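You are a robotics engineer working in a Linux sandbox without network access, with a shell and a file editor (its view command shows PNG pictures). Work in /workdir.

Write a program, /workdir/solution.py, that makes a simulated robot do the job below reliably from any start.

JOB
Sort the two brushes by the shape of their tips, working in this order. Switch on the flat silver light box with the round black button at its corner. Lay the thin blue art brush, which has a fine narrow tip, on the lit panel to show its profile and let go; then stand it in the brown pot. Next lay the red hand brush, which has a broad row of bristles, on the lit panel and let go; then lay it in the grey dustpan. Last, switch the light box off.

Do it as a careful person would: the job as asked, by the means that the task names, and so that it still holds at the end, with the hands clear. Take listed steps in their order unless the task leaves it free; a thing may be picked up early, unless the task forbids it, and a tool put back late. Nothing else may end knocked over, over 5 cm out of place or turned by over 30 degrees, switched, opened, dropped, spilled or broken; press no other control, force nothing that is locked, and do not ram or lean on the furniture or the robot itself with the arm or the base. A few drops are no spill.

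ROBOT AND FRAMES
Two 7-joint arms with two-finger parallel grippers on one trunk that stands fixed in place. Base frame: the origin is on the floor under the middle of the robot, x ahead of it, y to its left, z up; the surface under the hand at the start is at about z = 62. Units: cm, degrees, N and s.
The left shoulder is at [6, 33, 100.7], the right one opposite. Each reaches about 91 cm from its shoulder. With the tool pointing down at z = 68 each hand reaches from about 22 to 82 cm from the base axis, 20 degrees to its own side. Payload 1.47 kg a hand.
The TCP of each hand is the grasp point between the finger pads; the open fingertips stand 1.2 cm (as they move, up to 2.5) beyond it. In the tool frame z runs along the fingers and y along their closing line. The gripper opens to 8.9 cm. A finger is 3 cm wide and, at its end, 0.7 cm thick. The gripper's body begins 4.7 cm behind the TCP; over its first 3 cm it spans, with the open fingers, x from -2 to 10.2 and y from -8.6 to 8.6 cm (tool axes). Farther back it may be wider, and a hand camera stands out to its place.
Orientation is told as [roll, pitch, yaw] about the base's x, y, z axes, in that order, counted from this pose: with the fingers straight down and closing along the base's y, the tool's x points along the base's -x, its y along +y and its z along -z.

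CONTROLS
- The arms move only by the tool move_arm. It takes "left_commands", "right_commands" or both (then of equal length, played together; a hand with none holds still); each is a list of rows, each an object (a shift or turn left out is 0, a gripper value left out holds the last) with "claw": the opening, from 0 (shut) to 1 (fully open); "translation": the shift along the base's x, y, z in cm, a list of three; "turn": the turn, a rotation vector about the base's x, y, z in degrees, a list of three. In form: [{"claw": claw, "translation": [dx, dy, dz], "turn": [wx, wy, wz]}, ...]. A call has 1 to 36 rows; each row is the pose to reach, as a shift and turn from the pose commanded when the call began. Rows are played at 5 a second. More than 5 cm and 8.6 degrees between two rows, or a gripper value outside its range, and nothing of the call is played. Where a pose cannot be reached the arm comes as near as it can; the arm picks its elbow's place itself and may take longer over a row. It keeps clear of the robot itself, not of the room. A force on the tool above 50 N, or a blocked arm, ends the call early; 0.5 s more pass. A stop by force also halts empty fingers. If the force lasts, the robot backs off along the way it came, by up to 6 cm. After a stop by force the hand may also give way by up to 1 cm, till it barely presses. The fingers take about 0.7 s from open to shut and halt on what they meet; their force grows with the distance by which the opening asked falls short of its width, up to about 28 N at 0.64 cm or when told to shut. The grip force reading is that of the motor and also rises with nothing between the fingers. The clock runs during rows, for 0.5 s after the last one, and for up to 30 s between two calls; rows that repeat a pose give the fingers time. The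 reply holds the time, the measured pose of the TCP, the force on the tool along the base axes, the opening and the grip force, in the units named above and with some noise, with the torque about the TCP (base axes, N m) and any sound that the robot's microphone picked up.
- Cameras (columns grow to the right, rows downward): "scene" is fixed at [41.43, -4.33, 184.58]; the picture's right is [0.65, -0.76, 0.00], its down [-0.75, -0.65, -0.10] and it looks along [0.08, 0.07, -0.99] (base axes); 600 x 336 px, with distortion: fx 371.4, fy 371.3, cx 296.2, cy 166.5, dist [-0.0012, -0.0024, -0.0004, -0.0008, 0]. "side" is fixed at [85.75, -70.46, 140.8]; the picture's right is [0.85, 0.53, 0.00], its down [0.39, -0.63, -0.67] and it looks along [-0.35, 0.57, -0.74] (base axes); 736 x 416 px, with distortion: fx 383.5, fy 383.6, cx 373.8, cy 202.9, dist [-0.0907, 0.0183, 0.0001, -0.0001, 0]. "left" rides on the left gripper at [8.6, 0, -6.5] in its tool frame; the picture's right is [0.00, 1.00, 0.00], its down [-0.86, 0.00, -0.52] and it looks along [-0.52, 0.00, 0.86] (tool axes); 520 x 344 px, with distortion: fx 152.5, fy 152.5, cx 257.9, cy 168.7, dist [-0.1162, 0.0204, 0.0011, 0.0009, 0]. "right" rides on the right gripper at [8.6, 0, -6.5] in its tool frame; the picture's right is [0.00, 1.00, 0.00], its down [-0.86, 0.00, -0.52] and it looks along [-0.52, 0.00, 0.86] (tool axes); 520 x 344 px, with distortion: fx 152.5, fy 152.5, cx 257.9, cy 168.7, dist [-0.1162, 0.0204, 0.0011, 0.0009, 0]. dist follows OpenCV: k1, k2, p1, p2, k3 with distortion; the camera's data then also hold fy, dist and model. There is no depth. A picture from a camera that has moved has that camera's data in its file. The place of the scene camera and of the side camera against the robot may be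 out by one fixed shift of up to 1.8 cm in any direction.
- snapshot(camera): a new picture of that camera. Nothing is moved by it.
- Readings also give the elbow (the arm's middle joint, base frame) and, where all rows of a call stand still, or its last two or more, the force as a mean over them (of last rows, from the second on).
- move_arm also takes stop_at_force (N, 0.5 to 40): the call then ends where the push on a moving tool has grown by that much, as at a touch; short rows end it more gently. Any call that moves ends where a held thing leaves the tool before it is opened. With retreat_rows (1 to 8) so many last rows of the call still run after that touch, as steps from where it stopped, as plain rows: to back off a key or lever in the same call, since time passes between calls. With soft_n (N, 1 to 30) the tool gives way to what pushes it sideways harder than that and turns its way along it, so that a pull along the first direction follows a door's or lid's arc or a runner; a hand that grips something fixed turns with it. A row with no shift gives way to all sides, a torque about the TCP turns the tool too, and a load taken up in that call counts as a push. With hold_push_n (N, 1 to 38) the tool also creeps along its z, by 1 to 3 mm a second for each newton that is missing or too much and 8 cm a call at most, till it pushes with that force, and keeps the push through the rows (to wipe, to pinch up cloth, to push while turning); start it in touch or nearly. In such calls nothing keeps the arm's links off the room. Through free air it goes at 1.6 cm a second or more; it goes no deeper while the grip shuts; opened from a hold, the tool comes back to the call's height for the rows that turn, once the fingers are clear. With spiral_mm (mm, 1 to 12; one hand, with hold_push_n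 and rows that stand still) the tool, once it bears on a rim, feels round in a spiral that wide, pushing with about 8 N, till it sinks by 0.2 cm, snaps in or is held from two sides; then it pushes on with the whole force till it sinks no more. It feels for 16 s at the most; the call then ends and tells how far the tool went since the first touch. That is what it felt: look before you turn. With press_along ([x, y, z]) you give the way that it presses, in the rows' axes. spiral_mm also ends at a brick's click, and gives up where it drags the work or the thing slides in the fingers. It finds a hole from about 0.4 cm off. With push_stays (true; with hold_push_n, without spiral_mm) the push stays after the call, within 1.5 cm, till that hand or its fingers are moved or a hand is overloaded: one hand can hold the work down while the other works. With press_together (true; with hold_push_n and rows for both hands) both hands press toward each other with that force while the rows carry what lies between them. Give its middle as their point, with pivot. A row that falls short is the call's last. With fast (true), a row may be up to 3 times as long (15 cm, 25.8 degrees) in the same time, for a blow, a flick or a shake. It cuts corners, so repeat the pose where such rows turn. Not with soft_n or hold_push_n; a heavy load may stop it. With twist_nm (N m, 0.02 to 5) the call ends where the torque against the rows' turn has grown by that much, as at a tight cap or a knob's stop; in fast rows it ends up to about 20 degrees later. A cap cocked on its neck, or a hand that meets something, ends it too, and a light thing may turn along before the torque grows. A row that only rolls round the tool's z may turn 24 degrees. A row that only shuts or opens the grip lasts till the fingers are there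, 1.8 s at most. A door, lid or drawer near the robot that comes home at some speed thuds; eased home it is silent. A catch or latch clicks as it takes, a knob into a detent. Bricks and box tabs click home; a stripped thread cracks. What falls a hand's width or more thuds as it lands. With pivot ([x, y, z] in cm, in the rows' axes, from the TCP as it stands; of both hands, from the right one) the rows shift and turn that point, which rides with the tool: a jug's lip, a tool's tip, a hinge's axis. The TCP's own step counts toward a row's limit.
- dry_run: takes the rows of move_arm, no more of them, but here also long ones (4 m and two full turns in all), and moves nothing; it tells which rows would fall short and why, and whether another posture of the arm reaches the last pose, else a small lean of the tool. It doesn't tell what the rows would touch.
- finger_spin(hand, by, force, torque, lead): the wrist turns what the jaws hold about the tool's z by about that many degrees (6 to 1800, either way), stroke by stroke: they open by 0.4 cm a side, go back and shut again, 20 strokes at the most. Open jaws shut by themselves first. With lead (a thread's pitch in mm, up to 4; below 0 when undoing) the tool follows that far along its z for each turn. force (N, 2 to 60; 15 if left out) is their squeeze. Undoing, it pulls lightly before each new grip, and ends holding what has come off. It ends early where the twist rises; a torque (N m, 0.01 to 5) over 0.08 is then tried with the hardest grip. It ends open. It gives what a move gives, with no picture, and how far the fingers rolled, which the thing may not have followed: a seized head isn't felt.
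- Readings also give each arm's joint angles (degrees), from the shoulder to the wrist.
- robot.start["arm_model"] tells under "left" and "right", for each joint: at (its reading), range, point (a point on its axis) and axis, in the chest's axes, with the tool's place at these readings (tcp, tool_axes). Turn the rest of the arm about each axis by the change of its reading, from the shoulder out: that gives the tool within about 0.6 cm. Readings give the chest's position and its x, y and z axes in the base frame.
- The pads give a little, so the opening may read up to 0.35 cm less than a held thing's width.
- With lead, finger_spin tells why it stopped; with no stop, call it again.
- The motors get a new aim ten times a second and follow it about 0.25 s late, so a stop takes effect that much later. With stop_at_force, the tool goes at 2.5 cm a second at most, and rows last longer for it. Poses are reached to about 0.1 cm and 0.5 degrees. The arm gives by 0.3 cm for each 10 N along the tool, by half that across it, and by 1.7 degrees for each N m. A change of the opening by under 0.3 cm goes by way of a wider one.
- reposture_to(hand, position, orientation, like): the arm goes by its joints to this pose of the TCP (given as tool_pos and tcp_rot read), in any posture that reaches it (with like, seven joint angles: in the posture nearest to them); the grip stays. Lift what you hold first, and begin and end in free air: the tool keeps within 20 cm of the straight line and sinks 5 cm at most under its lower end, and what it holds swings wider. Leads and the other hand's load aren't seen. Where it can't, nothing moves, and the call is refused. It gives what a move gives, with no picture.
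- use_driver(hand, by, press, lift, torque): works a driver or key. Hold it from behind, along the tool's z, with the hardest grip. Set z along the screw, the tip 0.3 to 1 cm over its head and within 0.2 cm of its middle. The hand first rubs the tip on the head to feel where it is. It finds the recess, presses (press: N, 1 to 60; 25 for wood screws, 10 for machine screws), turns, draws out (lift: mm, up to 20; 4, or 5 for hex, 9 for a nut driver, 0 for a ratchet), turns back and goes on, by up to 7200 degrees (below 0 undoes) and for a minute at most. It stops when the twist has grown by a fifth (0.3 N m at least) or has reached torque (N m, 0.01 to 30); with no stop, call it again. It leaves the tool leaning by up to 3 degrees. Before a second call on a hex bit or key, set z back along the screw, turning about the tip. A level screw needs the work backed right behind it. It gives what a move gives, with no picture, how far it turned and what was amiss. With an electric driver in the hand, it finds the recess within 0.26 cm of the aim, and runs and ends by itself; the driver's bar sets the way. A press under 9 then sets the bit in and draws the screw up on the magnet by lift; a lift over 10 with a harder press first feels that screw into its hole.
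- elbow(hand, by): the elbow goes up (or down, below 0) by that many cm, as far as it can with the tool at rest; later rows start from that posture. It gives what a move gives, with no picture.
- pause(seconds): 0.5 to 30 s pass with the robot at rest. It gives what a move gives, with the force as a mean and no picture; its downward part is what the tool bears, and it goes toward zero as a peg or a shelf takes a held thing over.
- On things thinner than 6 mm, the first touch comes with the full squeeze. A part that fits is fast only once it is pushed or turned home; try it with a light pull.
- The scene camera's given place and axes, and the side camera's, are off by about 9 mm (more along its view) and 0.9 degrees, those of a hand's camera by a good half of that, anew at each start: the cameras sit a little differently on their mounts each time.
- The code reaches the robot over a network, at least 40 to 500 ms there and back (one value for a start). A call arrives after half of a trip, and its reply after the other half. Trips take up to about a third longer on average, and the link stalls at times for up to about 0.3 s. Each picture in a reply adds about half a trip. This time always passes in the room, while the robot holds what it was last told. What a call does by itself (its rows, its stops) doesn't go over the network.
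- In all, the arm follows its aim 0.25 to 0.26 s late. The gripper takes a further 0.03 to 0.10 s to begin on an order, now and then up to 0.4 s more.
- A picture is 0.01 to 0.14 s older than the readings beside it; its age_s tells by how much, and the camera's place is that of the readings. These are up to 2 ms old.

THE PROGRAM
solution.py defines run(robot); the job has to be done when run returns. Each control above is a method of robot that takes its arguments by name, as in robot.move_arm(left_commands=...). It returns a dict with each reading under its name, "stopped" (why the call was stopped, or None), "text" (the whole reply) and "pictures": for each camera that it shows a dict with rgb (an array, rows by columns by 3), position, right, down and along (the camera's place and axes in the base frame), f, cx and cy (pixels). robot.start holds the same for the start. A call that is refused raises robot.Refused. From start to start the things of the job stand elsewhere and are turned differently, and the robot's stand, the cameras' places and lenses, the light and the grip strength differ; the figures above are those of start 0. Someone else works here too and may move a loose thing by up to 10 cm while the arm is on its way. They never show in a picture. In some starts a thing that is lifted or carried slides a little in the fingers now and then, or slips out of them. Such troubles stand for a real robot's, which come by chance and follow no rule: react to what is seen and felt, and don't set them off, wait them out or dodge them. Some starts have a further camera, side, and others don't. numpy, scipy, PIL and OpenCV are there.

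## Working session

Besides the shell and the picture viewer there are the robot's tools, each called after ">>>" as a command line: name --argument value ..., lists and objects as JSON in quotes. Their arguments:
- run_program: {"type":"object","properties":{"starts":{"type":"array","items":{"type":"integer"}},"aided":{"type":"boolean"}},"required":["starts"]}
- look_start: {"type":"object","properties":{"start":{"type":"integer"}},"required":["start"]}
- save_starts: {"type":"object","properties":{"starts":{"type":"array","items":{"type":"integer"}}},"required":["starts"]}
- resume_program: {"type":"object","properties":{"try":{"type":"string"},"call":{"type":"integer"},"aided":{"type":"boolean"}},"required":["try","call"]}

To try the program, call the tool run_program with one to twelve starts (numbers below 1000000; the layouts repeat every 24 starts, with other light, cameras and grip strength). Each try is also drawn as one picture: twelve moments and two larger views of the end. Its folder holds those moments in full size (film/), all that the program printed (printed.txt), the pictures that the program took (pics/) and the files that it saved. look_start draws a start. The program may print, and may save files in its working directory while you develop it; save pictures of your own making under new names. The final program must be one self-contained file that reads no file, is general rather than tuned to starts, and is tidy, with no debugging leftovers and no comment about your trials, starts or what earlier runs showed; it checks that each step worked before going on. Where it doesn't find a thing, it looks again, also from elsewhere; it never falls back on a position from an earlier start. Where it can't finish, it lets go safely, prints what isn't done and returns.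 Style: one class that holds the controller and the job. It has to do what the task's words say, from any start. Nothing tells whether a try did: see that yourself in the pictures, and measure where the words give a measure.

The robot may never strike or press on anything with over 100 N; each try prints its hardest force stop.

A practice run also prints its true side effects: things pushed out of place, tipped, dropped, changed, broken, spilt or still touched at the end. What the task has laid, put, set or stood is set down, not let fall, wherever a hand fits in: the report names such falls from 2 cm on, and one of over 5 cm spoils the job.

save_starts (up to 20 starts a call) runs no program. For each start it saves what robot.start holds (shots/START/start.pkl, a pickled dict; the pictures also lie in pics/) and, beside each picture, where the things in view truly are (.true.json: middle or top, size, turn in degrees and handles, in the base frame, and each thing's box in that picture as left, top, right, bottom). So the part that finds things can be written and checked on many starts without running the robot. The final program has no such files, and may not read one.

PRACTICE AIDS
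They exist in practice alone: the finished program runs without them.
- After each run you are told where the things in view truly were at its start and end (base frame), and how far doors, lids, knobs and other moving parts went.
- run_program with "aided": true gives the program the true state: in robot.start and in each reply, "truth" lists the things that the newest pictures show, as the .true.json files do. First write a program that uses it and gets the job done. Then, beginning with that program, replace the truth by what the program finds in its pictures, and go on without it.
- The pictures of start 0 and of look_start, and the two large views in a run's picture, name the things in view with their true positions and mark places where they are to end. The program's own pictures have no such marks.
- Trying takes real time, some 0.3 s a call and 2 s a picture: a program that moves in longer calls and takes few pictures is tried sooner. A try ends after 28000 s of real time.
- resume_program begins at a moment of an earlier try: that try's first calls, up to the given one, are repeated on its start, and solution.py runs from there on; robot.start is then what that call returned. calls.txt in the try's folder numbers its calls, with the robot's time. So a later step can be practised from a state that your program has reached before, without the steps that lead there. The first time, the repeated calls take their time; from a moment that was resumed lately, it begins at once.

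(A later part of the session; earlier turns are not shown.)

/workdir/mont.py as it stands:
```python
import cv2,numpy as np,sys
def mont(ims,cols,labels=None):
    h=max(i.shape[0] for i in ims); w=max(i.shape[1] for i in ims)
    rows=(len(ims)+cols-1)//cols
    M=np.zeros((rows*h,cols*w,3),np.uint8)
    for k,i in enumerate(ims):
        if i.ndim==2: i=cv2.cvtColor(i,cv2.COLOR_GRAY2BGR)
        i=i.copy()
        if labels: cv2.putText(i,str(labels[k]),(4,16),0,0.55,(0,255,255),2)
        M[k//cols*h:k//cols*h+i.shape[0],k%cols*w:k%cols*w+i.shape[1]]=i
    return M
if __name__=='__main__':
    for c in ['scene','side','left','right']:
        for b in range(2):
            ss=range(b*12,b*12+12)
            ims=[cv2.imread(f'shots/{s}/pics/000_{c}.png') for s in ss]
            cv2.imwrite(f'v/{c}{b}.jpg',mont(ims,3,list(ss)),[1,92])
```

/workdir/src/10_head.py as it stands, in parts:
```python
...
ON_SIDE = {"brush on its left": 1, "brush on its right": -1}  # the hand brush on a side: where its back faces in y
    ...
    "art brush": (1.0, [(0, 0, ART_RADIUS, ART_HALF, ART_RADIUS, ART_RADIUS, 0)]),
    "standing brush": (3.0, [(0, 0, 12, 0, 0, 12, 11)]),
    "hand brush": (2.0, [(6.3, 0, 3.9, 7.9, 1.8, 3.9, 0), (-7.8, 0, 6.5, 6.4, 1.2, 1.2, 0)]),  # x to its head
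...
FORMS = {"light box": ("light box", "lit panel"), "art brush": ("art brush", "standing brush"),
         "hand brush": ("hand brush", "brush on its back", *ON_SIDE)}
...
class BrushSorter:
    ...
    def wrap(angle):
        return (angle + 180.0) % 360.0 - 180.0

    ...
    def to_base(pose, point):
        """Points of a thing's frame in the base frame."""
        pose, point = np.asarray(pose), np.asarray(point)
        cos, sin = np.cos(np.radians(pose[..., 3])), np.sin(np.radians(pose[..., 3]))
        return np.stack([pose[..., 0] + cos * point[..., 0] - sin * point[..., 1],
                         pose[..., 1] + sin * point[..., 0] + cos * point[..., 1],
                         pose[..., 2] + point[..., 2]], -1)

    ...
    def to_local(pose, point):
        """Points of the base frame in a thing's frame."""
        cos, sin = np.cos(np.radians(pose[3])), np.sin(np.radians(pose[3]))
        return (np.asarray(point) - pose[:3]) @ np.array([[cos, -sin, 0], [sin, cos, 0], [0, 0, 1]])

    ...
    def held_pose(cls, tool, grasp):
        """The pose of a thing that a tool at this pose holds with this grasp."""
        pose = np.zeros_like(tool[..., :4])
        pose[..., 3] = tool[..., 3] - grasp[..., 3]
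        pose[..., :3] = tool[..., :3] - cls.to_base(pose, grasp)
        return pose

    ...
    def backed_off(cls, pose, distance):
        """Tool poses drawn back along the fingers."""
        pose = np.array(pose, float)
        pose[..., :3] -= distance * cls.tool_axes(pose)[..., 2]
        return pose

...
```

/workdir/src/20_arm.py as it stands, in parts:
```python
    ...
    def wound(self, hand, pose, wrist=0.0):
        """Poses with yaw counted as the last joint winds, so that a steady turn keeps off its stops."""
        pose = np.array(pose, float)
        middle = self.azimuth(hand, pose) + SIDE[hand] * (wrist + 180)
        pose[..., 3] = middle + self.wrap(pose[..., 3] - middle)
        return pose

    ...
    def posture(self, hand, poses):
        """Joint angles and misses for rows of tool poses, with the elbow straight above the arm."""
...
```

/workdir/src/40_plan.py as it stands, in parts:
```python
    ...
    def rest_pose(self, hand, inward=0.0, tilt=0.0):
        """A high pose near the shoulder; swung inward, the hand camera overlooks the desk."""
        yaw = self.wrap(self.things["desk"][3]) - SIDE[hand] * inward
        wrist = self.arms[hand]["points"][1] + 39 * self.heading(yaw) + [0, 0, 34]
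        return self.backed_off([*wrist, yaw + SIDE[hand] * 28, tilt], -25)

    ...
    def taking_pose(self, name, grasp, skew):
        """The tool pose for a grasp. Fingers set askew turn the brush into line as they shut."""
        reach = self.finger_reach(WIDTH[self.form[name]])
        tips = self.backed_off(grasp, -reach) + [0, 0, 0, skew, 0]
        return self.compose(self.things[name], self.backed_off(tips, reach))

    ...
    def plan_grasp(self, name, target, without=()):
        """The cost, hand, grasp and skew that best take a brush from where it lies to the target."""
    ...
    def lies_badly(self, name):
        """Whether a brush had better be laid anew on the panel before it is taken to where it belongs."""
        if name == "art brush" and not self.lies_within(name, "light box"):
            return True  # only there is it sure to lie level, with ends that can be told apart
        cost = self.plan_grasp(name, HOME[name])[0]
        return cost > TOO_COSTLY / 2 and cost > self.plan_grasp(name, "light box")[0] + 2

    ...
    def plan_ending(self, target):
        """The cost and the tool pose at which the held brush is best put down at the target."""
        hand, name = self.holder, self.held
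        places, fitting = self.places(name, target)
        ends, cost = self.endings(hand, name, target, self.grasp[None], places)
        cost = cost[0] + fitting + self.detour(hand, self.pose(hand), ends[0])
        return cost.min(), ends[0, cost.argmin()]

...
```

>>> run_program --starts '[162,163,164,165,166,167,168,169,170,171,172,185]'

```text
start 162: the program ran to its end; ended at 222 s after 88 calls; force stops 0; side effects: none; picture: runs/043_start162/film.png
truly, at the start (base frame, cm): light box power button middle [63.0, -16.5, 64.2], slid to -0.0 (shut 0.0, open 0.2); art brush middle [44.8, 5.4, 62.5], turned 87.0 degrees; light box top top [77.9, 0.0, 64.2], turned -90.0 degrees; brush water pot middle [46.4, 39.3, 66.2], turned 12.0 degrees; hand brush middle [51.0, -6.9, 65.9], turned -90.0 degrees; dustpan middle [69.2, -37.0, 65.2], turned 0.0 degrees; light box middle [77.0, 0.0, 63.1], turned -90.0 degrees; paper blending stump middle [71.0, 33.0, 62.7], turned -90.0 degrees; desk lamp middle [85.5, 30.0, 84.8], turned -65.0 degrees; top plan chest drawer middle [70.5, -3.0, 53.2], slid to 0.0 (shut 0.0, open 61.3)
truly, at the end (base frame, cm): light box power button middle [63.0, -16.5, 64.2], slid to -0.0 (shut 0.0, open 0.2); art brush middle [44.7, 42.6, 71.8], turned 116.0 degrees; light box top top [77.9, 0.0, 64.2], turned -90.0 degrees; brush water pot middle [46.4, 39.3, 66.2], turned 12.0 degrees; hand brush middle [74.1, -33.2, 66.3], turned -110.0 degrees; dustpan middle [69.2, -37.0, 65.2], turned 0.0 degrees
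truly, parts that move: light box power button slides from 0 (shut) to 2 (open) mm: -0 at the start, -0 to 1.4 on the way, -0 at the end; top plan chest drawer slides from 0 (shut) to 613 (open) mm: 0 at the start, 0 to 0 on the way, 0 at the end; second plan chest drawer slides from 0 (shut) to 613 (open) mm: 0 at the start, 0 to 0 on the way, 0 at the end; third plan chest drawer slides from 0 (shut) to 613 (open) mm: 0 at the start, 0 to 0 on the way, 0 at the end; desk lamp switch slides from 0 (shut) to 2 (open) mm: -0 at the start, -0 to -0 on the way, -0 at the end
The job is done.

start 163: the program ran to its end; ended at 241 s after 87 calls; force stops 0; side effects: none; picture: runs/043_start163/film.png
truly, at the start (base frame, cm): light box power button middle [58.0, -11.5, 64.2], slid to -0.0 (shut 0.0, open 0.2); art brush middle [38.4, 9.2, 62.5], turned -85.0 degrees; light box top top [72.9, 5.0, 64.2], turned -90.0 degrees; brush water pot middle [52.1, 45.0, 66.2], turned 29.0 degrees; hand brush middle [46.0, -1.9, 65.9], turned -90.0 degrees; dustpan middle [78.8, -34.6, 65.2], turned 166.0 degrees; paper blending stump middle [66.0, 38.0, 62.7], turned -90.0 degrees; light box middle [72.0, 5.0, 63.1], turned -90.0 degrees
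truly, at the end (base frame, cm): light box power button middle [58.0, -11.5, 64.2], slid to -0.0 (shut 0.0, open 0.2); art brush middle [52.9, 48.7, 71.9], turned 75.0 degrees; light box top top [72.9, 5.0, 64.2], turned -90.0 degrees; brush water pot middle [52.1, 45.0, 66.2], turned 29.0 degrees; hand brush middle [73.1, -30.8, 66.3], turned -73.0 degrees; dustpan middle [78.8, -34.6, 65.2], turned 166.0 degrees
truly, parts that move: light box power button slides from 0 (shut) to 2 (open) mm: -0 at the start, -0 to 1.4 on the way, -0 at the end; top plan chest drawer slides from 0 (shut) to 613 (open) mm: 0 at the start, 0 to 0 on the way, 0 at the end; second plan chest drawer slides from 0 (shut) to 613 (open) mm: 0 at the start, 0 to 0 on the way, 0 at the end; third plan chest drawer slides from 0 (shut) to 613 (open) mm: 0 at the start, 0 to 0 on the way, 0 at the end; fourth plan chest drawer slides from 0 (shut) to 613 (open) mm: 0 at the start, 0 to 0 on the way, 0 at the end; desk lamp switch slides from 0 (shut) to 2 (open) mm: -0 at the start, -0 to -0 on the way, -0 at the end
The job is done.

start 164: the program ran to its end; ended at 248 s after 91 calls; force stops 0; side effects: none; picture: runs/043_start164/film.png
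truly, at the start (base frame, cm): light box power button middle [58.0, -16.5, 64.2], slid to -0.0 (shut 0.0, open 0.2); art brush middle [43.0, 15.0, 62.5], turned -90.0 degrees; light box top top [72.9, 0.0, 64.2], turned -90.0 degrees; brush water pot middle [54.1, 36.9, 66.2], turned 6.0 degrees; hand brush middle [49.7, -1.3, 65.9], turned -102.0 degrees; dustpan middle [55.1, -41.4, 65.2], turned -8.0 degrees
truly, at the end (base frame, cm): light box power button middle [58.0, -16.5, 64.2], slid to -0.0 (shut 0.0, open 0.2); art brush middle [56.2, 40.0, 71.8], turned 57.0 degrees; light box top top [72.9, 0.0, 64.2], turned -90.0 degrees; brush water pot middle [54.1, 36.9, 66.2], turned 6.0 degrees; hand brush middle [60.6, -37.9, 66.3], turned -119.0 degrees; dustpan middle [55.1, -41.4, 65.2], turned -8.0 degrees
truly, parts that move: light box power button slides from 0 (shut) to 2 (open) mm: -0 at the start, -0 to 1.4 on the way, -0 at the end; top plan chest drawer slides from 0 (shut) to 613 (open) mm: 0 at the start, 0 to 0 on the way, 0 at the end; second plan chest drawer slides from 0 (shut) to 613 (open) mm: 0 at the start, 0 to 0 on the way, 0 at the end; third plan chest drawer slides from 0 (shut) to 613 (open) mm: 0 at the start, 0 to 0 on the way, 0 at the end; fourth plan chest drawer slides from 0 (shut) to 613 (open) mm: 0 at the start, 0 to 0 on the way, 0 at the end; desk lamp switch slides from 0 (shut) to 2 (open) mm: -0 at the start, -0 to -0 on the way, -0 at the end
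The job is done.

start 165: the program ran to its end; ended at 247 s after 93 calls; force stops 0; side effects: none; picture: runs/043_start165/film.png
truly, at the start (base frame, cm): light box power button middle [53.0, -11.5, 64.2], slid to -0.0 (shut 0.0, open 0.2); art brush middle [38.0, 20.0, 62.5], turned -90.0 degrees; light box top top [67.9, 5.0, 64.2], turned -90.0 degrees; brush water pot middle [43.1, 45.0, 66.2], turned 151.0 degrees; hand brush middle [46.9, 12.7, 65.9], turned -93.0 degrees; dustpan middle [49.6, -37.4, 65.2], turned 179.0 degrees
truly, at the end (base frame, cm): light box power button middle [53.0, -11.5, 64.2], slid to -0.0 (shut 0.0, open 0.2); art brush middle [44.2, 48.6, 71.8], turned 73.0 degrees; light box top top [67.9, 5.0, 64.2], turned -90.0 degrees; brush water pot middle [43.1, 45.0, 66.2], turned 151.0 degrees; hand brush middle [44.8, -33.5, 66.3], turned -70.0 degrees; dustpan middle [49.6, -37.4, 65.2], turned 179.0 degrees
truly, parts that move: light box power button slides from 0 (shut) to 2 (open) mm: -0 at the start, -0 to 2 on the way, -0 at the end; top plan chest drawer slides from 0 (shut) to 613 (open) mm: 0 at the start, 0 to 0 on the way, 0 at the end; second plan chest drawer slides from 0 (shut) to 613 (open) mm: 0 at the start, 0 to 0 on the way, 0 at the end; third plan chest drawer slides from 0 (shut) to 613 (open) mm: 0 at the start, 0 to 0 on the way, 0 at the end; desk lamp switch slides from 0 (shut) to 2 (open) mm: -0 at the start, -0 to -0 on the way, -0 at the end
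The job is done.

start 166: the program ran to its end; ended at 268 s after 102 calls; force stops 0; side effects: none; picture: runs/043_start166/film.png
truly, at the start (base frame, cm): light box power button middle [63.0, -11.5, 64.2], slid to -0.0 (shut 0.0, open 0.2); art brush middle [44.6, 10.5, 62.5], turned 84.0 degrees; light box top top [77.9, 5.0, 64.2], turned -90.0 degrees; brush water pot middle [52.5, 38.0, 66.2], turned -135.0 degrees; hand brush middle [51.5, -18.8, 65.9], turned -102.0 degrees; dustpan middle [81.9, -33.8, 65.2], turned -173.0 degrees; light box middle [77.0, 5.0, 63.1], turned -90.0 degrees; paper blending stump middle [71.0, 38.0, 62.7], turned -90.0 degrees
truly, at the end (base frame, cm): light box power button middle [63.0, -11.5, 64.2], slid to -0.0 (shut 0.0, open 0.2); art brush middle [52.0, 41.7, 71.8], turned 97.0 degrees; light box top top [77.9, 5.0, 64.2], turned -90.0 degrees; brush water pot middle [52.5, 38.0, 66.2], turned -135.0 degrees; hand brush middle [69.9, -32.9, 64.6], turned -152.0 degrees; dustpan middle [81.9, -33.8, 65.2], turned -173.0 degrees
truly, parts that move: light box power button slides from 0 (shut) to 2 (open) mm: -0 at the start, -0 to 1.4 on the way, -0 at the end; top plan chest drawer slides from 0 (shut) to 613 (open) mm: 0 at the start, 0 to 0 on the way, 0 at the end; second plan chest drawer slides from 0 (shut) to 613 (open) mm: 0 at the start, 0 to 0 on the way, 0 at the end; third plan chest drawer slides from 0 (shut) to 613 (open) mm: 0 at the start, 0 to 0 on the way, 0 at the end; desk lamp switch slides from 0 (shut) to 2 (open) mm: -0 at the start, -0 to -0 on the way, -0 at the end; fourth plan chest drawer slides from 0 (shut) to 613 (open) mm: 0 at the start, 0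 to 0 on the way, 0 at the end
Setback: the hand brush is not in the fingers
The job is done.

start 167: the program ran to its end; ended at 233 s after 92 calls; force stops 0; side effects: none; picture: runs/043_start167/film.png
truly, at the start (base frame, cm): light box power button middle [58.0, -6.5, 64.2], slid to -0.0 (shut 0.0, open 0.2); art brush middle [43.0, 25.0, 62.5], turned -90.0 degrees; light box top top [72.9, 10.0, 64.2], turned -90.0 degrees; brush water pot middle [45.9, 52.1, 66.2], turned 82.0 degrees; hand brush middle [46.0, 3.1, 65.9], turned -90.0 degrees; dustpan middle [63.2, -32.4, 65.2], turned 1.0 degrees
truly, at the end (base frame, cm): light box power button middle [58.0, -6.5, 64.2], slid to -0.0 (shut 0.0, open 0.2); art brush middle [46.5, 55.8, 71.8], turned 83.0 degrees; light box top top [72.9, 10.0, 64.2], turned -90.0 degrees; brush water pot middle [45.9, 52.1, 66.2], turned 82.0 degrees; hand brush middle [68.0, -28.5, 66.3], turned -110.0 degrees; dustpan middle [63.2, -32.4, 65.2], turned 1.0 degrees; cotton rag middle [38.5, -66.4, 80.3], its own corners [[26.5, -55.3, 80.3], [27.0, -76.9, 80.4], [48.9, -76.6, 80.3], [48.5, -55.1, 80.5]], 100% lying open
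truly, parts that move: light box power button slides from 0 (shut) to 2 (open) mm: -0 at the start, -0 to 1.3 on the way, -0 at the end; top plan chest drawer slides from 0 (shut) to 613 (open) mm: 0 at the start, 0 to 0 on the way, 0 at the end; second plan chest drawer slides from 0 (shut) to 613 (open) mm: 0 at the start, 0 to 0 on the way, 0 at the end; third plan chest drawer slides from 0 (shut) to 613 (open) mm: 0 at the start, 0 to 0 on the way, 0 at the end; fourth plan chest drawer slides from 0 (shut) to 613 (open) mm: 0 at the start, 0 to 0 on the way, 0 at the end; desk lamp switch slides from 0 (shut) to 2 (open) mm: -0 at the start, -0 to -0 on the way, -0 at the end
The job is done.

start 168: the program ran to its end; ended at 277 s after 102 calls; force stops 0; side effects: none; picture: runs/043_start168/film.png
truly, at the start (base frame, cm): light box power button middle [53.0, -6.5, 64.2], slid to -0.0 (shut 0.0, open 0.2); art brush middle [46.4, 25.3, 62.5], turned 81.0 degrees; light box top top [67.9, 10.0, 64.2], turned -90.0 degrees; brush water pot middle [38.5, 52.8, 66.2], turned -123.0 degrees; hand brush middle [41.0, 3.1, 65.9], turned -90.0 degrees; dustpan middle [58.5, -30.3, 65.2], turned -13.0 degrees; paper blending stump middle [61.0, 43.0, 62.7], turned -90.0 degrees
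truly, at the end (base frame, cm): light box power button middle [53.0, -6.5, 64.2], slid to -0.0 (shut 0.0, open 0.2); art brush middle [39.0, 56.5, 71.8], turned 83.0 degrees; light box top top [67.9, 10.0, 64.2], turned -90.0 degrees; brush water pot middle [38.5, 52.8, 66.2], turned -123.0 degrees; hand brush middle [64.0, -27.8, 66.3], turned -123.0 degrees; dustpan middle [58.5, -30.3, 65.2], turned -13.0 degrees
truly, parts that move: light box power button slides from 0 (shut) to 2 (open) mm: -0 at the start, -0 to 1.3 on the way, -0 at the end; top plan chest drawer slides from 0 (shut) to 613 (open) mm: 0 at the start, 0 to 0 on the way, 0 at the end; second plan chest drawer slides from 0 (shut) to 613 (open) mm: 0 at the start, 0 to 0 on the way, 0 at the end; desk lamp switch slides from 0 (shut) to 2 (open) mm: -0 at the start, -0 to -0 on the way, -0 at the end
Setback: the art brush is not between the fingers
The job is done.

start 169: the program ran to its end; ended at 251 s after 91 calls; force stops 0; side effects: none; picture: runs/043_start169/film.png
truly, at the start (base frame, cm): light box power button middle [58.0, -6.5, 64.2], slid to -0.0 (shut 0.0, open 0.2); art brush middle [37.9, 30.8, 62.5], turned 91.0 degrees; light box top top [72.9, 10.0, 64.2], turned -90.0 degrees; brush water pot middle [52.1, 48.0, 66.2], turned -77.0 degrees; hand brush middle [46.0, 3.1, 65.9], turned -90.0 degrees; dustpan middle [66.6, -28.0, 65.2], turned 11.0 degrees; paper blending stump middle [66.0, 43.0, 62.7], turned -90.0 degrees; light box middle [72.0, 10.0, 63.1], turned -90.0 degrees
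truly, at the end (base frame, cm): light box power button middle [58.0, -6.5, 64.2], slid to -0.0 (shut 0.0, open 0.2); art brush middle [52.8, 51.7, 71.8], turned 79.0 degrees; light box top top [72.9, 10.0, 64.2], turned -90.0 degrees; brush water pot middle [52.1, 48.0, 66.2], turned -77.0 degrees; hand brush middle [70.4, -23.5, 66.3], turned -99.0 degrees; dustpan middle [66.6, -28.0, 65.2], turned 11.0 degrees
truly, parts that move: light box power button slides from 0 (shut) to 2 (open) mm: -0 at the start, -0 to 1.4 on the way, -0 at the end; top plan chest drawer slides from 0 (shut) to 613 (open) mm: 0 at the start, 0 to 0 on the way, 0 at the end; second plan chest drawer slides from 0 (shut) to 613 (open) mm: 0 at the start, 0 to 0 on the way, 0 at the end; third plan chest drawer slides from 0 (shut) to 613 (open) mm: 0 at the start, 0 to 0 on the way, 0 at the end; fourth plan chest drawer slides from 0 (shut) to 613 (open) mm: 0 at the start, 0 to 0 on the way, 0 at the end; desk lamp switch slides from 0 (shut) to 2 (open) mm: -0 at the start, -0 to -0 on the way, -0 at the end
The job is done.

start 170: the program ran to its end; ended at 294 s after 102 calls; force stops 0; side effects: none; picture: runs/043_start170/film.png
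truly, at the start (base frame, cm): light box power button middle [63.0, -16.5, 64.2], slid to -0.0 (shut 0.0, open 0.2); art brush middle [51.3, 19.8, 62.5], turned 71.0 degrees; light box top top [77.9, 0.0, 64.2], turned -90.0 degrees; brush water pot middle [57.9, 43.4, 66.2], turned 119.0 degrees; hand brush middle [51.0, -6.9, 65.9], turned -90.0 degrees; dustpan middle [60.9, -41.8, 65.2], turned -7.0 degrees; light box middle [77.0, 0.0, 63.1], turned -90.0 degrees; paper blending stump middle [71.0, 33.0, 62.7], turned -90.0 degrees
truly, at the end (base frame, cm): light box power button middle [63.0, -16.5, 64.2], slid to -0.0 (shut 0.0, open 0.2); art brush middle [57.3, 47.1, 71.8], turned 95.0 degrees; light box top top [77.9, 0.0, 64.2], turned -90.0 degrees; brush water pot middle [57.9, 43.4, 66.2], turned 119.0 degrees; hand brush middle [67.2, -38.7, 66.3], turned -116.0 degrees; dustpan middle [60.9, -41.8, 65.2], turned -7.0 degrees
truly, parts that move: light box power button slides from 0 (shut) to 2 (open) mm: -0 at the start, -0 to 1.3 on the way, -0 at the end; top plan chest drawer slides from 0 (shut) to 613 (open) mm: 0 at the start, 0 to 0 on the way, 0 at the end; second plan chest drawer slides from 0 (shut) to 613 (open) mm: 0 at the start, 0 to 0 on the way, 0 at the end; third plan chest drawer slides from 0 (shut) to 613 (open) mm: 0 at the start, 0 to 0 on the way, 0 at the end; desk lamp switch slides from 0 (shut) to 2 (open) mm: -0 at the start, -0 to -0 on the way, -0 at the end; fourth plan chest drawer slides from 0 (shut) to 613 (open) mm: 0 at the start, 0 to 0 on the way, 0 at the end
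Setback: the art brush is not between the fingers
The job is done.

start 171: the program ran to its end; ended at 281 s after 103 calls; force stops 0; side effects: none; picture: runs/043_start171/film.png
truly, at the start (base frame, cm): light box power button middle [58.0, -6.5, 64.2], slid to -0.0 (shut 0.0, open 0.2); art brush middle [40.5, 13.6, 62.5], turned -95.0 degrees; light box top top [72.9, 10.0, 64.2], turned -90.0 degrees; brush water pot middle [53.4, 47.0, 66.2], turned 163.0 degrees; hand brush middle [46.0, 3.1, 65.9], turned -90.0 degrees; dustpan middle [62.4, -27.8, 65.2], turned 0.0 degrees; paper blending stump middle [66.0, 43.0, 62.7], turned -90.0 degrees
truly, at the end (base frame, cm): light box power button middle [58.0, -6.5, 64.2], slid to -0.0 (shut 0.0, open 0.2); art brush middle [55.7, 49.9, 71.9], turned 48.0 degrees; light box top top [72.9, 10.0, 64.2], turned -90.0 degrees; brush water pot middle [53.4, 47.0, 66.2], turned 163.0 degrees; hand brush middle [67.6, -23.8, 66.3], turned -110.0 degrees; dustpan middle [62.4, -27.8, 65.2], turned 0.0 degrees; cotton rag middle [38.5, -66.4, 80.3], its own corners [[26.5, -55.3, 80.3], [27.0, -76.9, 80.4], [48.9, -76.6, 80.3], [48.5, -55.1, 80.5]], 100% lying open
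truly, parts that move: light box power button slides from 0 (shut) to 2 (open) mm: -0 at the start, -0 to 1.2 on the way, -0 at the end; top plan chest drawer slides from 0 (shut) to 613 (open) mm: 0 at the start, 0 to 0 on the way, 0 at the end; second plan chest drawer slides from 0 (shut) to 613 (open) mm: 0 at the start, 0 to 0 on the way, 0 at the end; third plan chest drawer slides from 0 (shut) to 613 (open) mm: 0 at the start, 0 to 0 on the way, 0 at the end; fourth plan chest drawer slides from 0 (shut) to 613 (open) mm: 0 at the start, 0 to 0 on the way, 0 at the end; desk lamp switch slides from 0 (shut) to 2 (open) mm: -0 at the start, -0 to -0 on the way, -0 at the end
The job is done.

start 172: the program ran to its end; ended at 232 s after 87 calls; force stops 0; side effects: none; picture: runs/043_start172/film.png
truly, at the start (base frame, cm): light box power button middle [63.0, -11.5, 64.2], slid to -0.0 (shut 0.0, open 0.2); art brush middle [47.8, 23.1, 62.5], turned -43.0 degrees; light box top top [77.9, 5.0, 64.2], turned -90.0 degrees; brush water pot middle [53.7, 37.9, 66.2], turned -107.0 degrees; hand brush middle [51.0, -1.9, 65.9], turned -90.0 degrees; dustpan middle [57.0, -34.6, 65.2], turned 16.0 degrees
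truly, at the end (base frame, cm): light box power button middle [63.0, -11.5, 64.2], slid to -0.0 (shut 0.0, open 0.2); art brush middle [53.1, 41.6, 71.8], turned 100.0 degrees; light box top top [77.9, 5.0, 64.2], turned -90.0 degrees; brush water pot middle [53.7, 37.9, 66.2], turned -107.0 degrees; hand brush middle [60.8, -29.6, 66.3], turned -94.0 degrees; dustpan middle [57.0, -34.6, 65.2], turned 16.0 degrees
truly, parts that move: light box power button slides from 0 (shut) to 2 (open) mm: -0 at the start, -0 to 1.4 on the way, -0 at the end; top plan chest drawer slides from 0 (shut) to 613 (open) mm: 0 at the start, 0 to 0 on the way, 0 at the end; second plan chest drawer slides from 0 (shut) to 613 (open) mm: 0 at the start, 0 to 0 on the way, 0 at the end; third plan chest drawer slides from 0 (shut) to 613 (open) mm: 0 at the start, 0 to 0 on the way, 0 at the end; desk lamp switch slides from 0 (shut) to 2 (open) mm: -0 at the start, -0 to -0 on the way, -0 at the end
The job is done.

start 185: the program ran to its end; ended at 212 s after 86 calls; force stops 0; side effects: none; picture: runs/043_start185/film.png
truly, at the start (base frame, cm): light box power button middle [58.0, -16.5, 64.2], slid to -0.0 (shut 0.0, open 0.2); art brush middle [51.8, 14.1, 62.5], turned -101.0 degrees; light box top top [72.9, 0.0, 64.2], turned -90.0 degrees; brush water pot middle [45.9, 32.6, 66.2], turned 96.0 degrees; hand brush middle [41.8, -4.6, 65.9], turned -86.0 degrees; dustpan middle [64.2, -37.0, 65.2], turned 0.0 degrees; paper blending stump middle [66.0, 33.0, 62.7], turned -90.0 degrees; desk lamp middle [80.5, 30.0, 84.8], turned -65.0 degrees; light box middle [72.0, 0.0, 63.1], turned -90.0 degrees
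truly, at the end (base frame, cm): light box power button middle [58.0, -16.5, 64.2], slid to -0.0 (shut 0.0, open 0.2); art brush middle [45.5, 36.3, 71.8], turned 97.0 degrees; light box top top [72.9, 0.0, 64.2], turned -90.0 degrees; brush water pot middle [45.9, 32.6, 66.2], turned 96.0 degrees; hand brush middle [69.3, -33.3, 66.3], turned -111.0 degrees; dustpan middle [64.2, -37.0, 65.2], turned 0.0 degrees
truly, parts that move: light box power button slides from 0 (shut) to 2 (open) mm: -0 at the start, -0 to 1.4 on the way, -0 at the end; top plan chest drawer slides from 0 (shut) to 613 (open) mm: 0 at the start, 0 to 0 on the way, 0 at the end; second plan chest drawer slides from 0 (shut) to 613 (open) mm: 0 at the start, 0 to 0 on the way, 0 at the end; third plan chest drawer slides from 0 (shut) to 613 (open) mm: 0 at the start, 0 to 0 on the way, 0 at the end; fourth plan chest drawer slides from 0 (shut) to 613 (open) mm: 0 at the start, 0 to 0 on the way, 0 at the end
The job is done.
```

View /workdir/runs/043_start166/film.png

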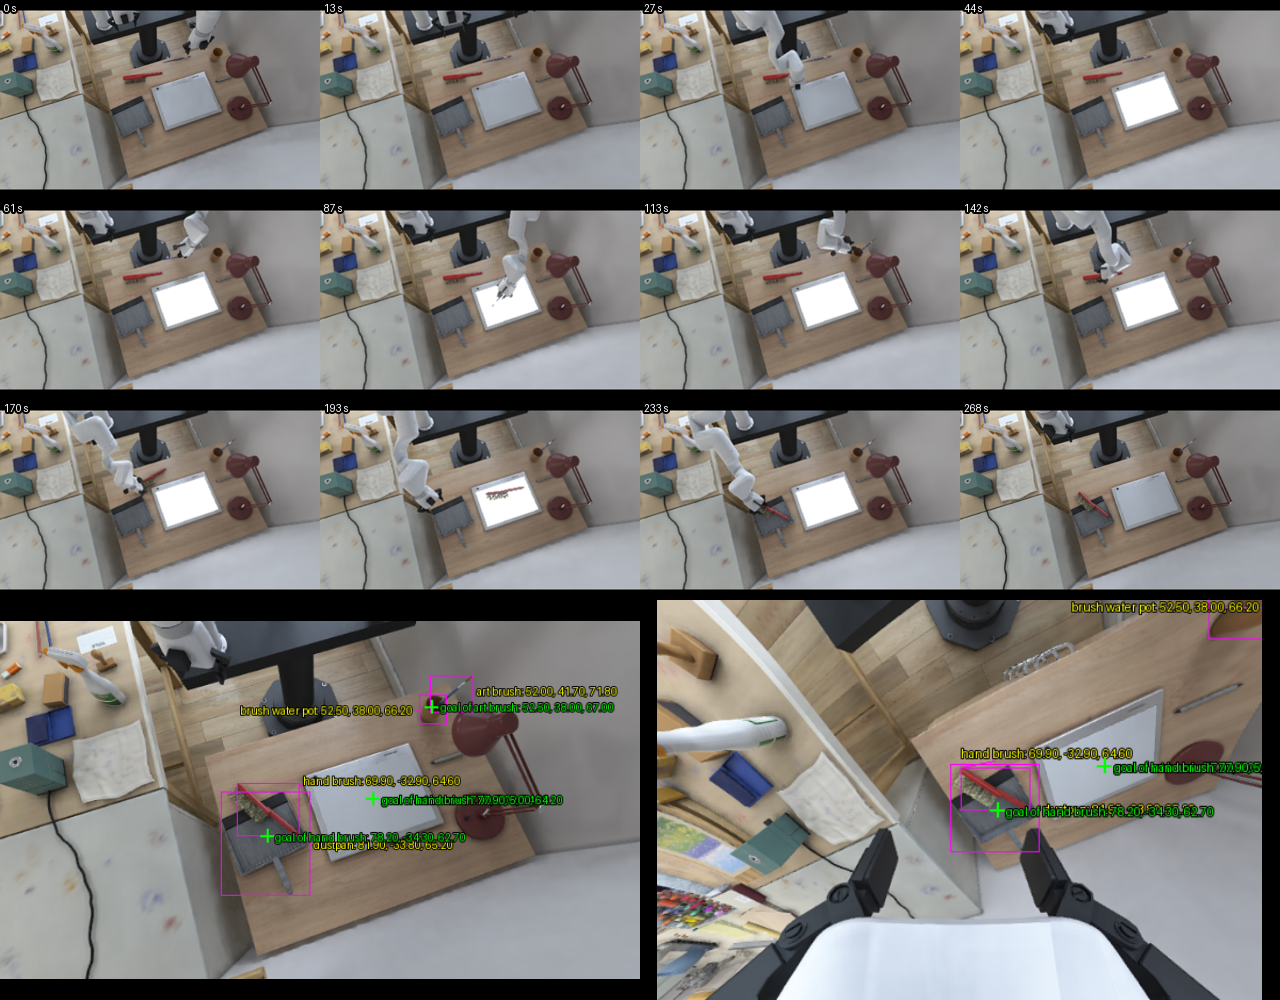

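```bash
cd /workdir && python3 - <<'EOF'
import glob,cv2
from mont import mont
fs=sorted(glob.glob('runs/043_start166/pics/*.png'))[-12:]
cv2.imwrite('v/a.jpg',mont([cv2.resize(cv2.imread(f),(520,344)) for f in fs],3,[f.split('/')[-1] for f in fs]),[1,88])
EOF
```

```text
(no output)
```

View /workdir/v/a.jpg

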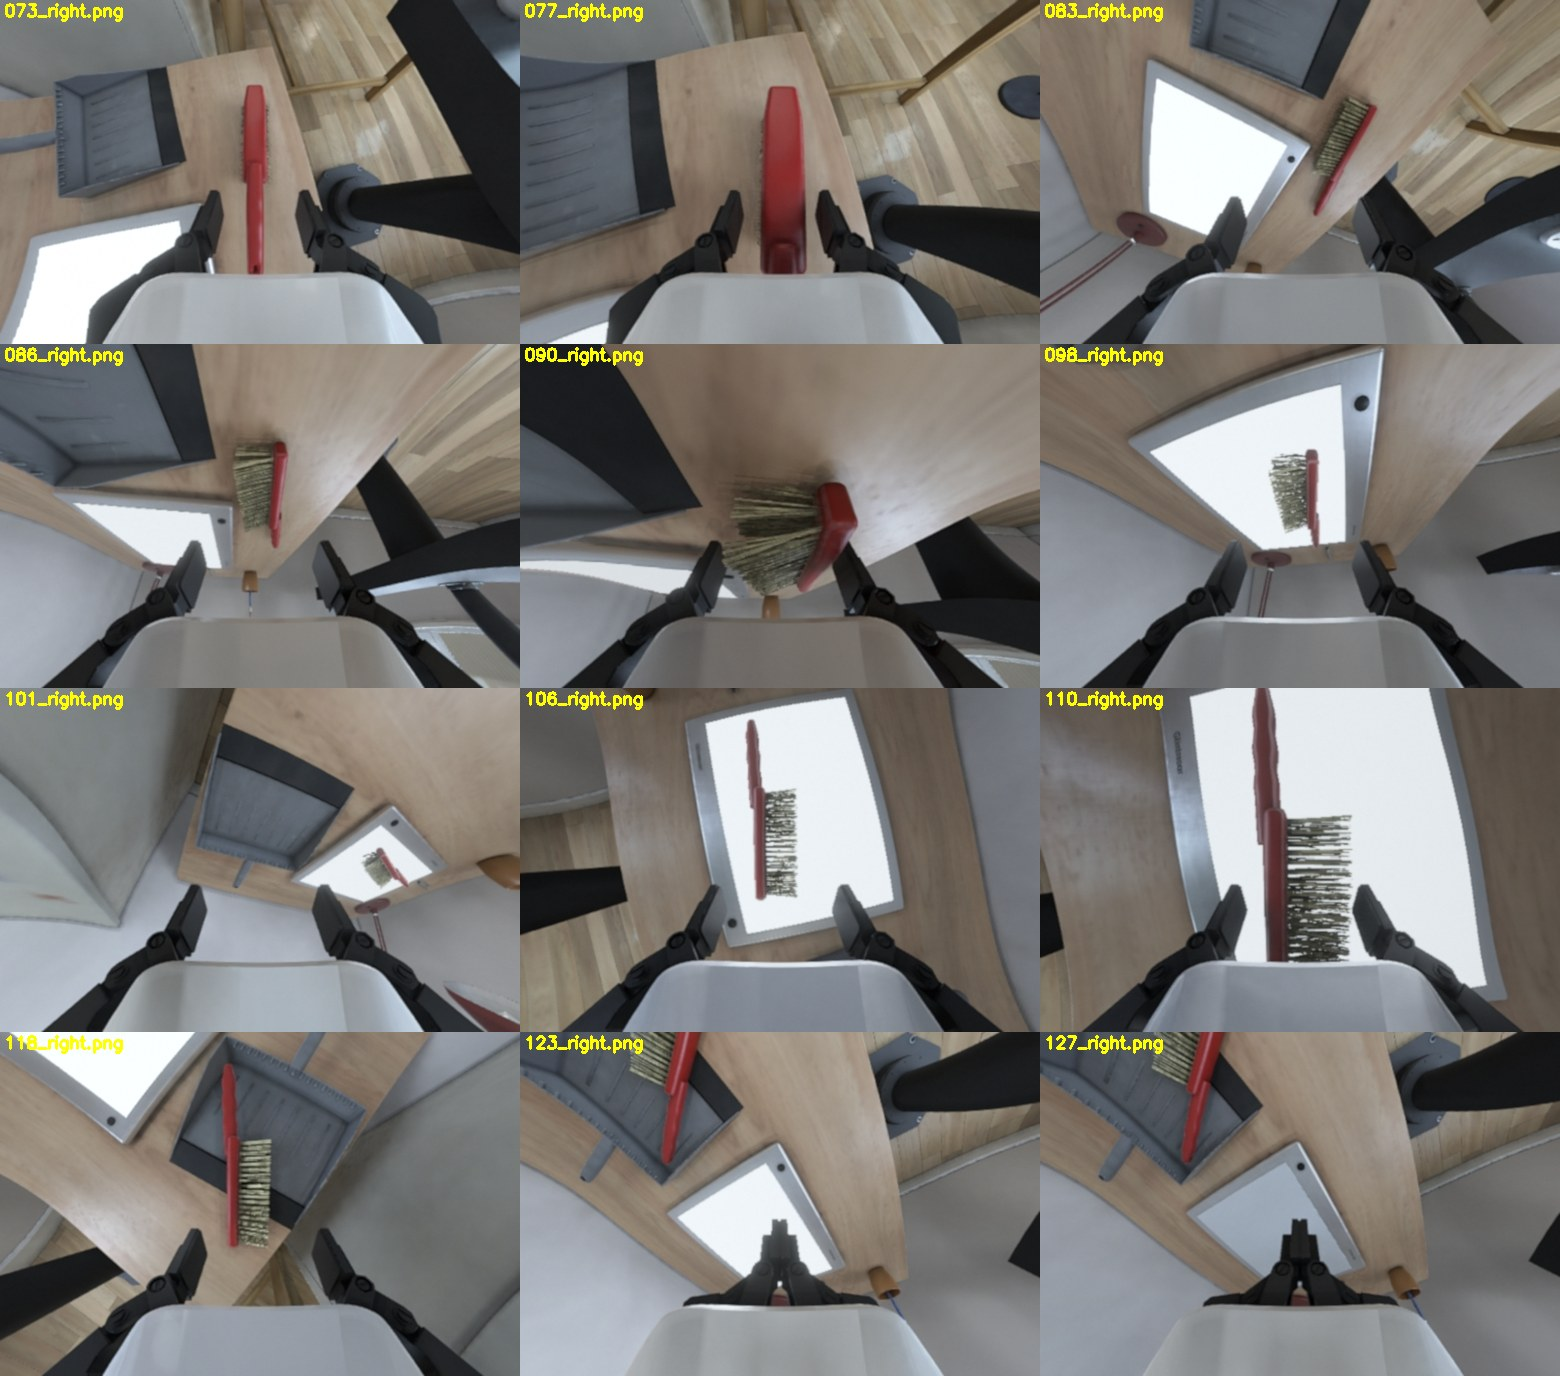

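```bash
cd /workdir && cat > t36.py <<'EOF'
# where in the dustpan the hand brush ends, by layout and form
import sys; from fz import *
np.set_printoptions(precision=1,suppress=True,linewidth=200)
forms=M.FORMS['hand brush']
for seed in range(int(sys.argv[1]),int(sys.argv[2])):
    out=[]
    for form in forms:
        B=F(seed,0); B.solids['lamp']=(5.0,[(0,0,1,0,0,9,8)])
        B.things={**B.T,'robot':np.zeros(4)}; B.form=dict(B.TF); B.form['hand brush']=form
        B.things['art brush']=B.T['pot'].copy(); B.form['art brush']='standing brush'
        for h in M.HANDS: B.put(h,B.posture(h,B.rest_pose(h)[None])[0][0])
        def step(target):
            c,h,g,s=B.plan_grasp('hand brush',target)
            p=B.backed_off(B.taking_pose('hand brush',g,s),4); B.put(h,B.posture(h,B.wound(h,p)[None])[0][0])
            B.holder,B.held,B.grasp=h,'hand brush',g
            c2,pose=B.plan_ending(target); B.things['hand brush']=B.held_pose(pose,g); B.holder=B.held=B.grasp=None
            return c,c2
        step('light box'); bad=B.lies_badly('hand brush'); c,c2=step('dustpan')
        H,D=B.things['hand brush'],B.things['dustpan']
        mid=B.to_local(D,B.to_base(H,[0,1.3*M.ON_SIDE.get(form,0),0])); head=B.to_local(D,B.to_base(H,[6.3,0,0]))
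        out.append(f"m{mid[0]:5.1f},{mid[1]:4.1f} h{head[0]:5.1f} a{B.wrap(H[3]-D[3]):5.0f} c{c:4.1f}{'!' if bad else ' '}")
    print(f'{seed:2d}',' | '.join(out),flush=True)
EOF
cat > p2.sh <<'EOF'
#!/bin/bash
export OMP_NUM_THREADS=1 OPENBLAS_NUM_THREADS=1; cd /workdir
python3 $1 0 12 > f1.txt 2>&1 & python3 $1 12 24 > f2.txt 2>&1; wait; cat f1.txt f2.txt
EOF
chmod +x p2.sh; time ./p2.sh t36.py
```

```text
 0 m  5.0, 4.0 h  2.8 a -110 c 3.2  | m  9.0, 2.0 h  5.0 a -130 c 4.8  | m  9.1, 3.3 h  4.8 a -120 c 4.7  | m 11.0,-2.2 h  6.0 a  130 c 6.2 
 1 m  5.0, 4.0 h  2.8 a -110 c 4.0  | m  9.0,-2.0 h  5.0 a  130 c 5.6  | m 11.0, 2.2 h  6.0 a -130 c 6.6  | m 11.0,-2.2 h  6.0 a  130 c 6.2 
 2 m  5.0, 4.0 h  2.8 a -110 c 3.7  | m  9.0, 2.0 h  5.0 a -130 c 5.1  | m 10.1, 3.3 h  5.9 a -120 c 5.9  | m 11.0,-2.2 h  6.0 a  130 c 6.3 
 3 m  5.0, 4.0 h  2.8 a -110 c 3.6  | m  9.0, 2.0 h  5.0 a -130 c 5.2  | m 11.0, 2.2 h  6.0 a -130 c 5.5  | m 11.0,-2.2 h  6.0 a  130 c 5.8 
 4 m  6.0, 4.0 h  3.8 a -110 c 4.5  | m 10.0, 1.0 h  5.2 a -140 c 6.0  | m 11.0, 2.2 h  6.0 a -130 c 6.7  | m 11.0,-2.2 h  6.0 a  130 c 6.7 
 5 m  7.0, 3.0 h  3.9 a -120 c 4.8  | m 10.0, 0.0 h 14.8 a   40 c 5.1  | m  9.7, 0.1 h 14.5 a  -30 c 5.7  | m  9.1,-3.3 h  4.9 a  120 c 6.2 
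 6 m  6.0, 4.0 h  3.8 a -110 c 3.6  | m  9.0, 2.0 h  5.0 a -130 c 5.0  | m 11.0, 2.2 h  6.0 a -130 c 5.5  | m 11.0,-2.2 h  6.0 a  130 c 6.0 
 7 m  5.0, 4.0 h  2.8 a -110 c 4.1  | m 10.0, 1.0 h  5.2 a -140 c 5.7  | m 10.0, 1.2 h  5.0 a -130 c 6.6  | m 11.0,-2.2 h  6.0 a  130 c 6.9 
 8 m  9.0,-1.0 h 13.0 a  -50 c 5.9  | m 10.0,-0.0 h 14.8 a   40 c 5.5  | m  9.6, 0.1 h 14.5 a  -30 c 6.9  | m  9.7,-0.1 h 14.5 a   30 c 6.3 
 9 m  9.0, 1.0 h 13.0 a   50 c 4.8  | m 10.0, 0.0 h 14.8 a   40 c 5.3  | m  9.6, 0.1 h 14.5 a  -30 c 5.8  | m  9.6,-0.1 h 14.5 a   30 c 5.4 
10 m  5.0, 4.0 h  2.8 a -110 c 3.6  | m  9.0, 2.0 h  5.0 a -130 c 5.3  | m 11.0, 2.2 h  6.0 a -130 c 5.6  | m 11.0,-2.2 h  6.0 a  130 c 5.8 
11 m  5.0, 4.0 h  2.8 a -110 c 3.7  | m  9.0, 2.0 h  5.0 a -130 c 5.5  | m 10.1, 3.3 h  5.8 a -120 c 5.7  | m 11.0,-2.2 h  6.0 a  130 c 6.1 
12 m  5.0, 4.0 h  2.8 a -110 c 3.2  | m  9.0, 2.0 h  5.0 a -130 c 4.9  | m  9.1, 3.3 h  4.8 a -120 c 4.6  | m 11.0,-2.2 h  6.0 a  130 c 6.0 
13 m  5.0, 4.0 h  2.8 a -110 c 2.9  | m 10.0,-0.0 h 14.8 a  -40 c 4.4  | m  9.6, 0.1 h 14.5 a  -30 c 4.6  | m  9.1,-3.4 h  4.8 a  120 c 4.9 
14 m  7.0,-3.0 h  3.9 a  120 c 3.2  | m  9.0,-2.0 h  5.0 a  130 c 4.6  | m  9.1, 3.4 h  4.9 a -120 c 5.4  | m  9.1,-3.4 h  4.8 a  120 c 4.5 
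15 m  5.0, 4.0 h  2.8 a -110 c 3.1  | m  9.0, 2.0 h  5.0 a -130 c 4.6  | m  9.1, 3.4 h  4.9 a -120 c 4.4  | m  8.0, 2.8 h  5.0 a -130 c 5.4 
16 m  5.0, 4.0 h  2.8 a -110 c 2.9  | m  9.0, 2.0 h  5.0 a -130 c 4.3  | m 11.0, 2.2 h  6.0 a -130 c 4.5  | m  9.1,-3.3 h  4.8 a  120 c 4.8 
17 m  5.0, 4.0 h  2.8 a -110 c 3.0  | m  9.0, 2.0 h  5.0 a -130 c 4.4  | m 11.0, 2.2 h  6.0 a -130 c 4.6  | m  9.1,-3.4 h  4.9 a  120 c 5.1 
18 m  5.0, 4.0 h  2.8 a -110 c 3.8  | m  9.0, 2.0 h  5.0 a -130 c 5.3  | m  9.1, 3.3 h  4.8 a -120 c 6.0  | m 11.0,-2.2 h  6.0 a  130 c 6.3 
19 m  7.0,-3.0 h  3.9 a  120 c 3.5  | m 10.0,-0.0 h 14.8 a   40 c 4.6  | m  9.7, 0.1 h 14.5 a  -30 c 5.4  | m  9.6,-0.1 h 14.5 a   30 c 5.2 
20 m  5.0, 4.0 h  2.8 a -110 c 3.2  | m  9.0, 2.0 h  5.0 a -130 c 4.5  | m  9.1, 3.4 h  4.9 a -120 c 4.4  | m  9.6,-0.1 h 14.5 a   30 c 5.4 
21 m  5.0,-4.0 h  2.8 a  110 c 3.1  | m  9.0,-2.0 h  5.0 a  130 c 4.6  | m  9.6, 0.1 h 14.5 a  -30 c 5.4  | m  9.1,-3.4 h  4.8 a  120 c 4.4 
22 m  7.0,-3.0 h  3.8 a  120 c 5.3  | m 10.0,-0.0 h 14.8 a  -40 c 5.7  | m  9.6, 0.1 h 14.5 a  -30 c 5.9  | m  9.7,-0.1 h 14.5 a   30 c 5.8 
23 m  5.0, 4.0 h  2.8 a -110 c 4.0  | m  9.0, 2.0 h  5.0 a -130 c 5.6  | m 10.1, 3.4 h  5.9 a -120 c 6.3  | m 11.0,-2.2 h  6.0 a  130 c 6.3 
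real	4m22.605s
user	8m13.586s
sys	0m13.605s
```

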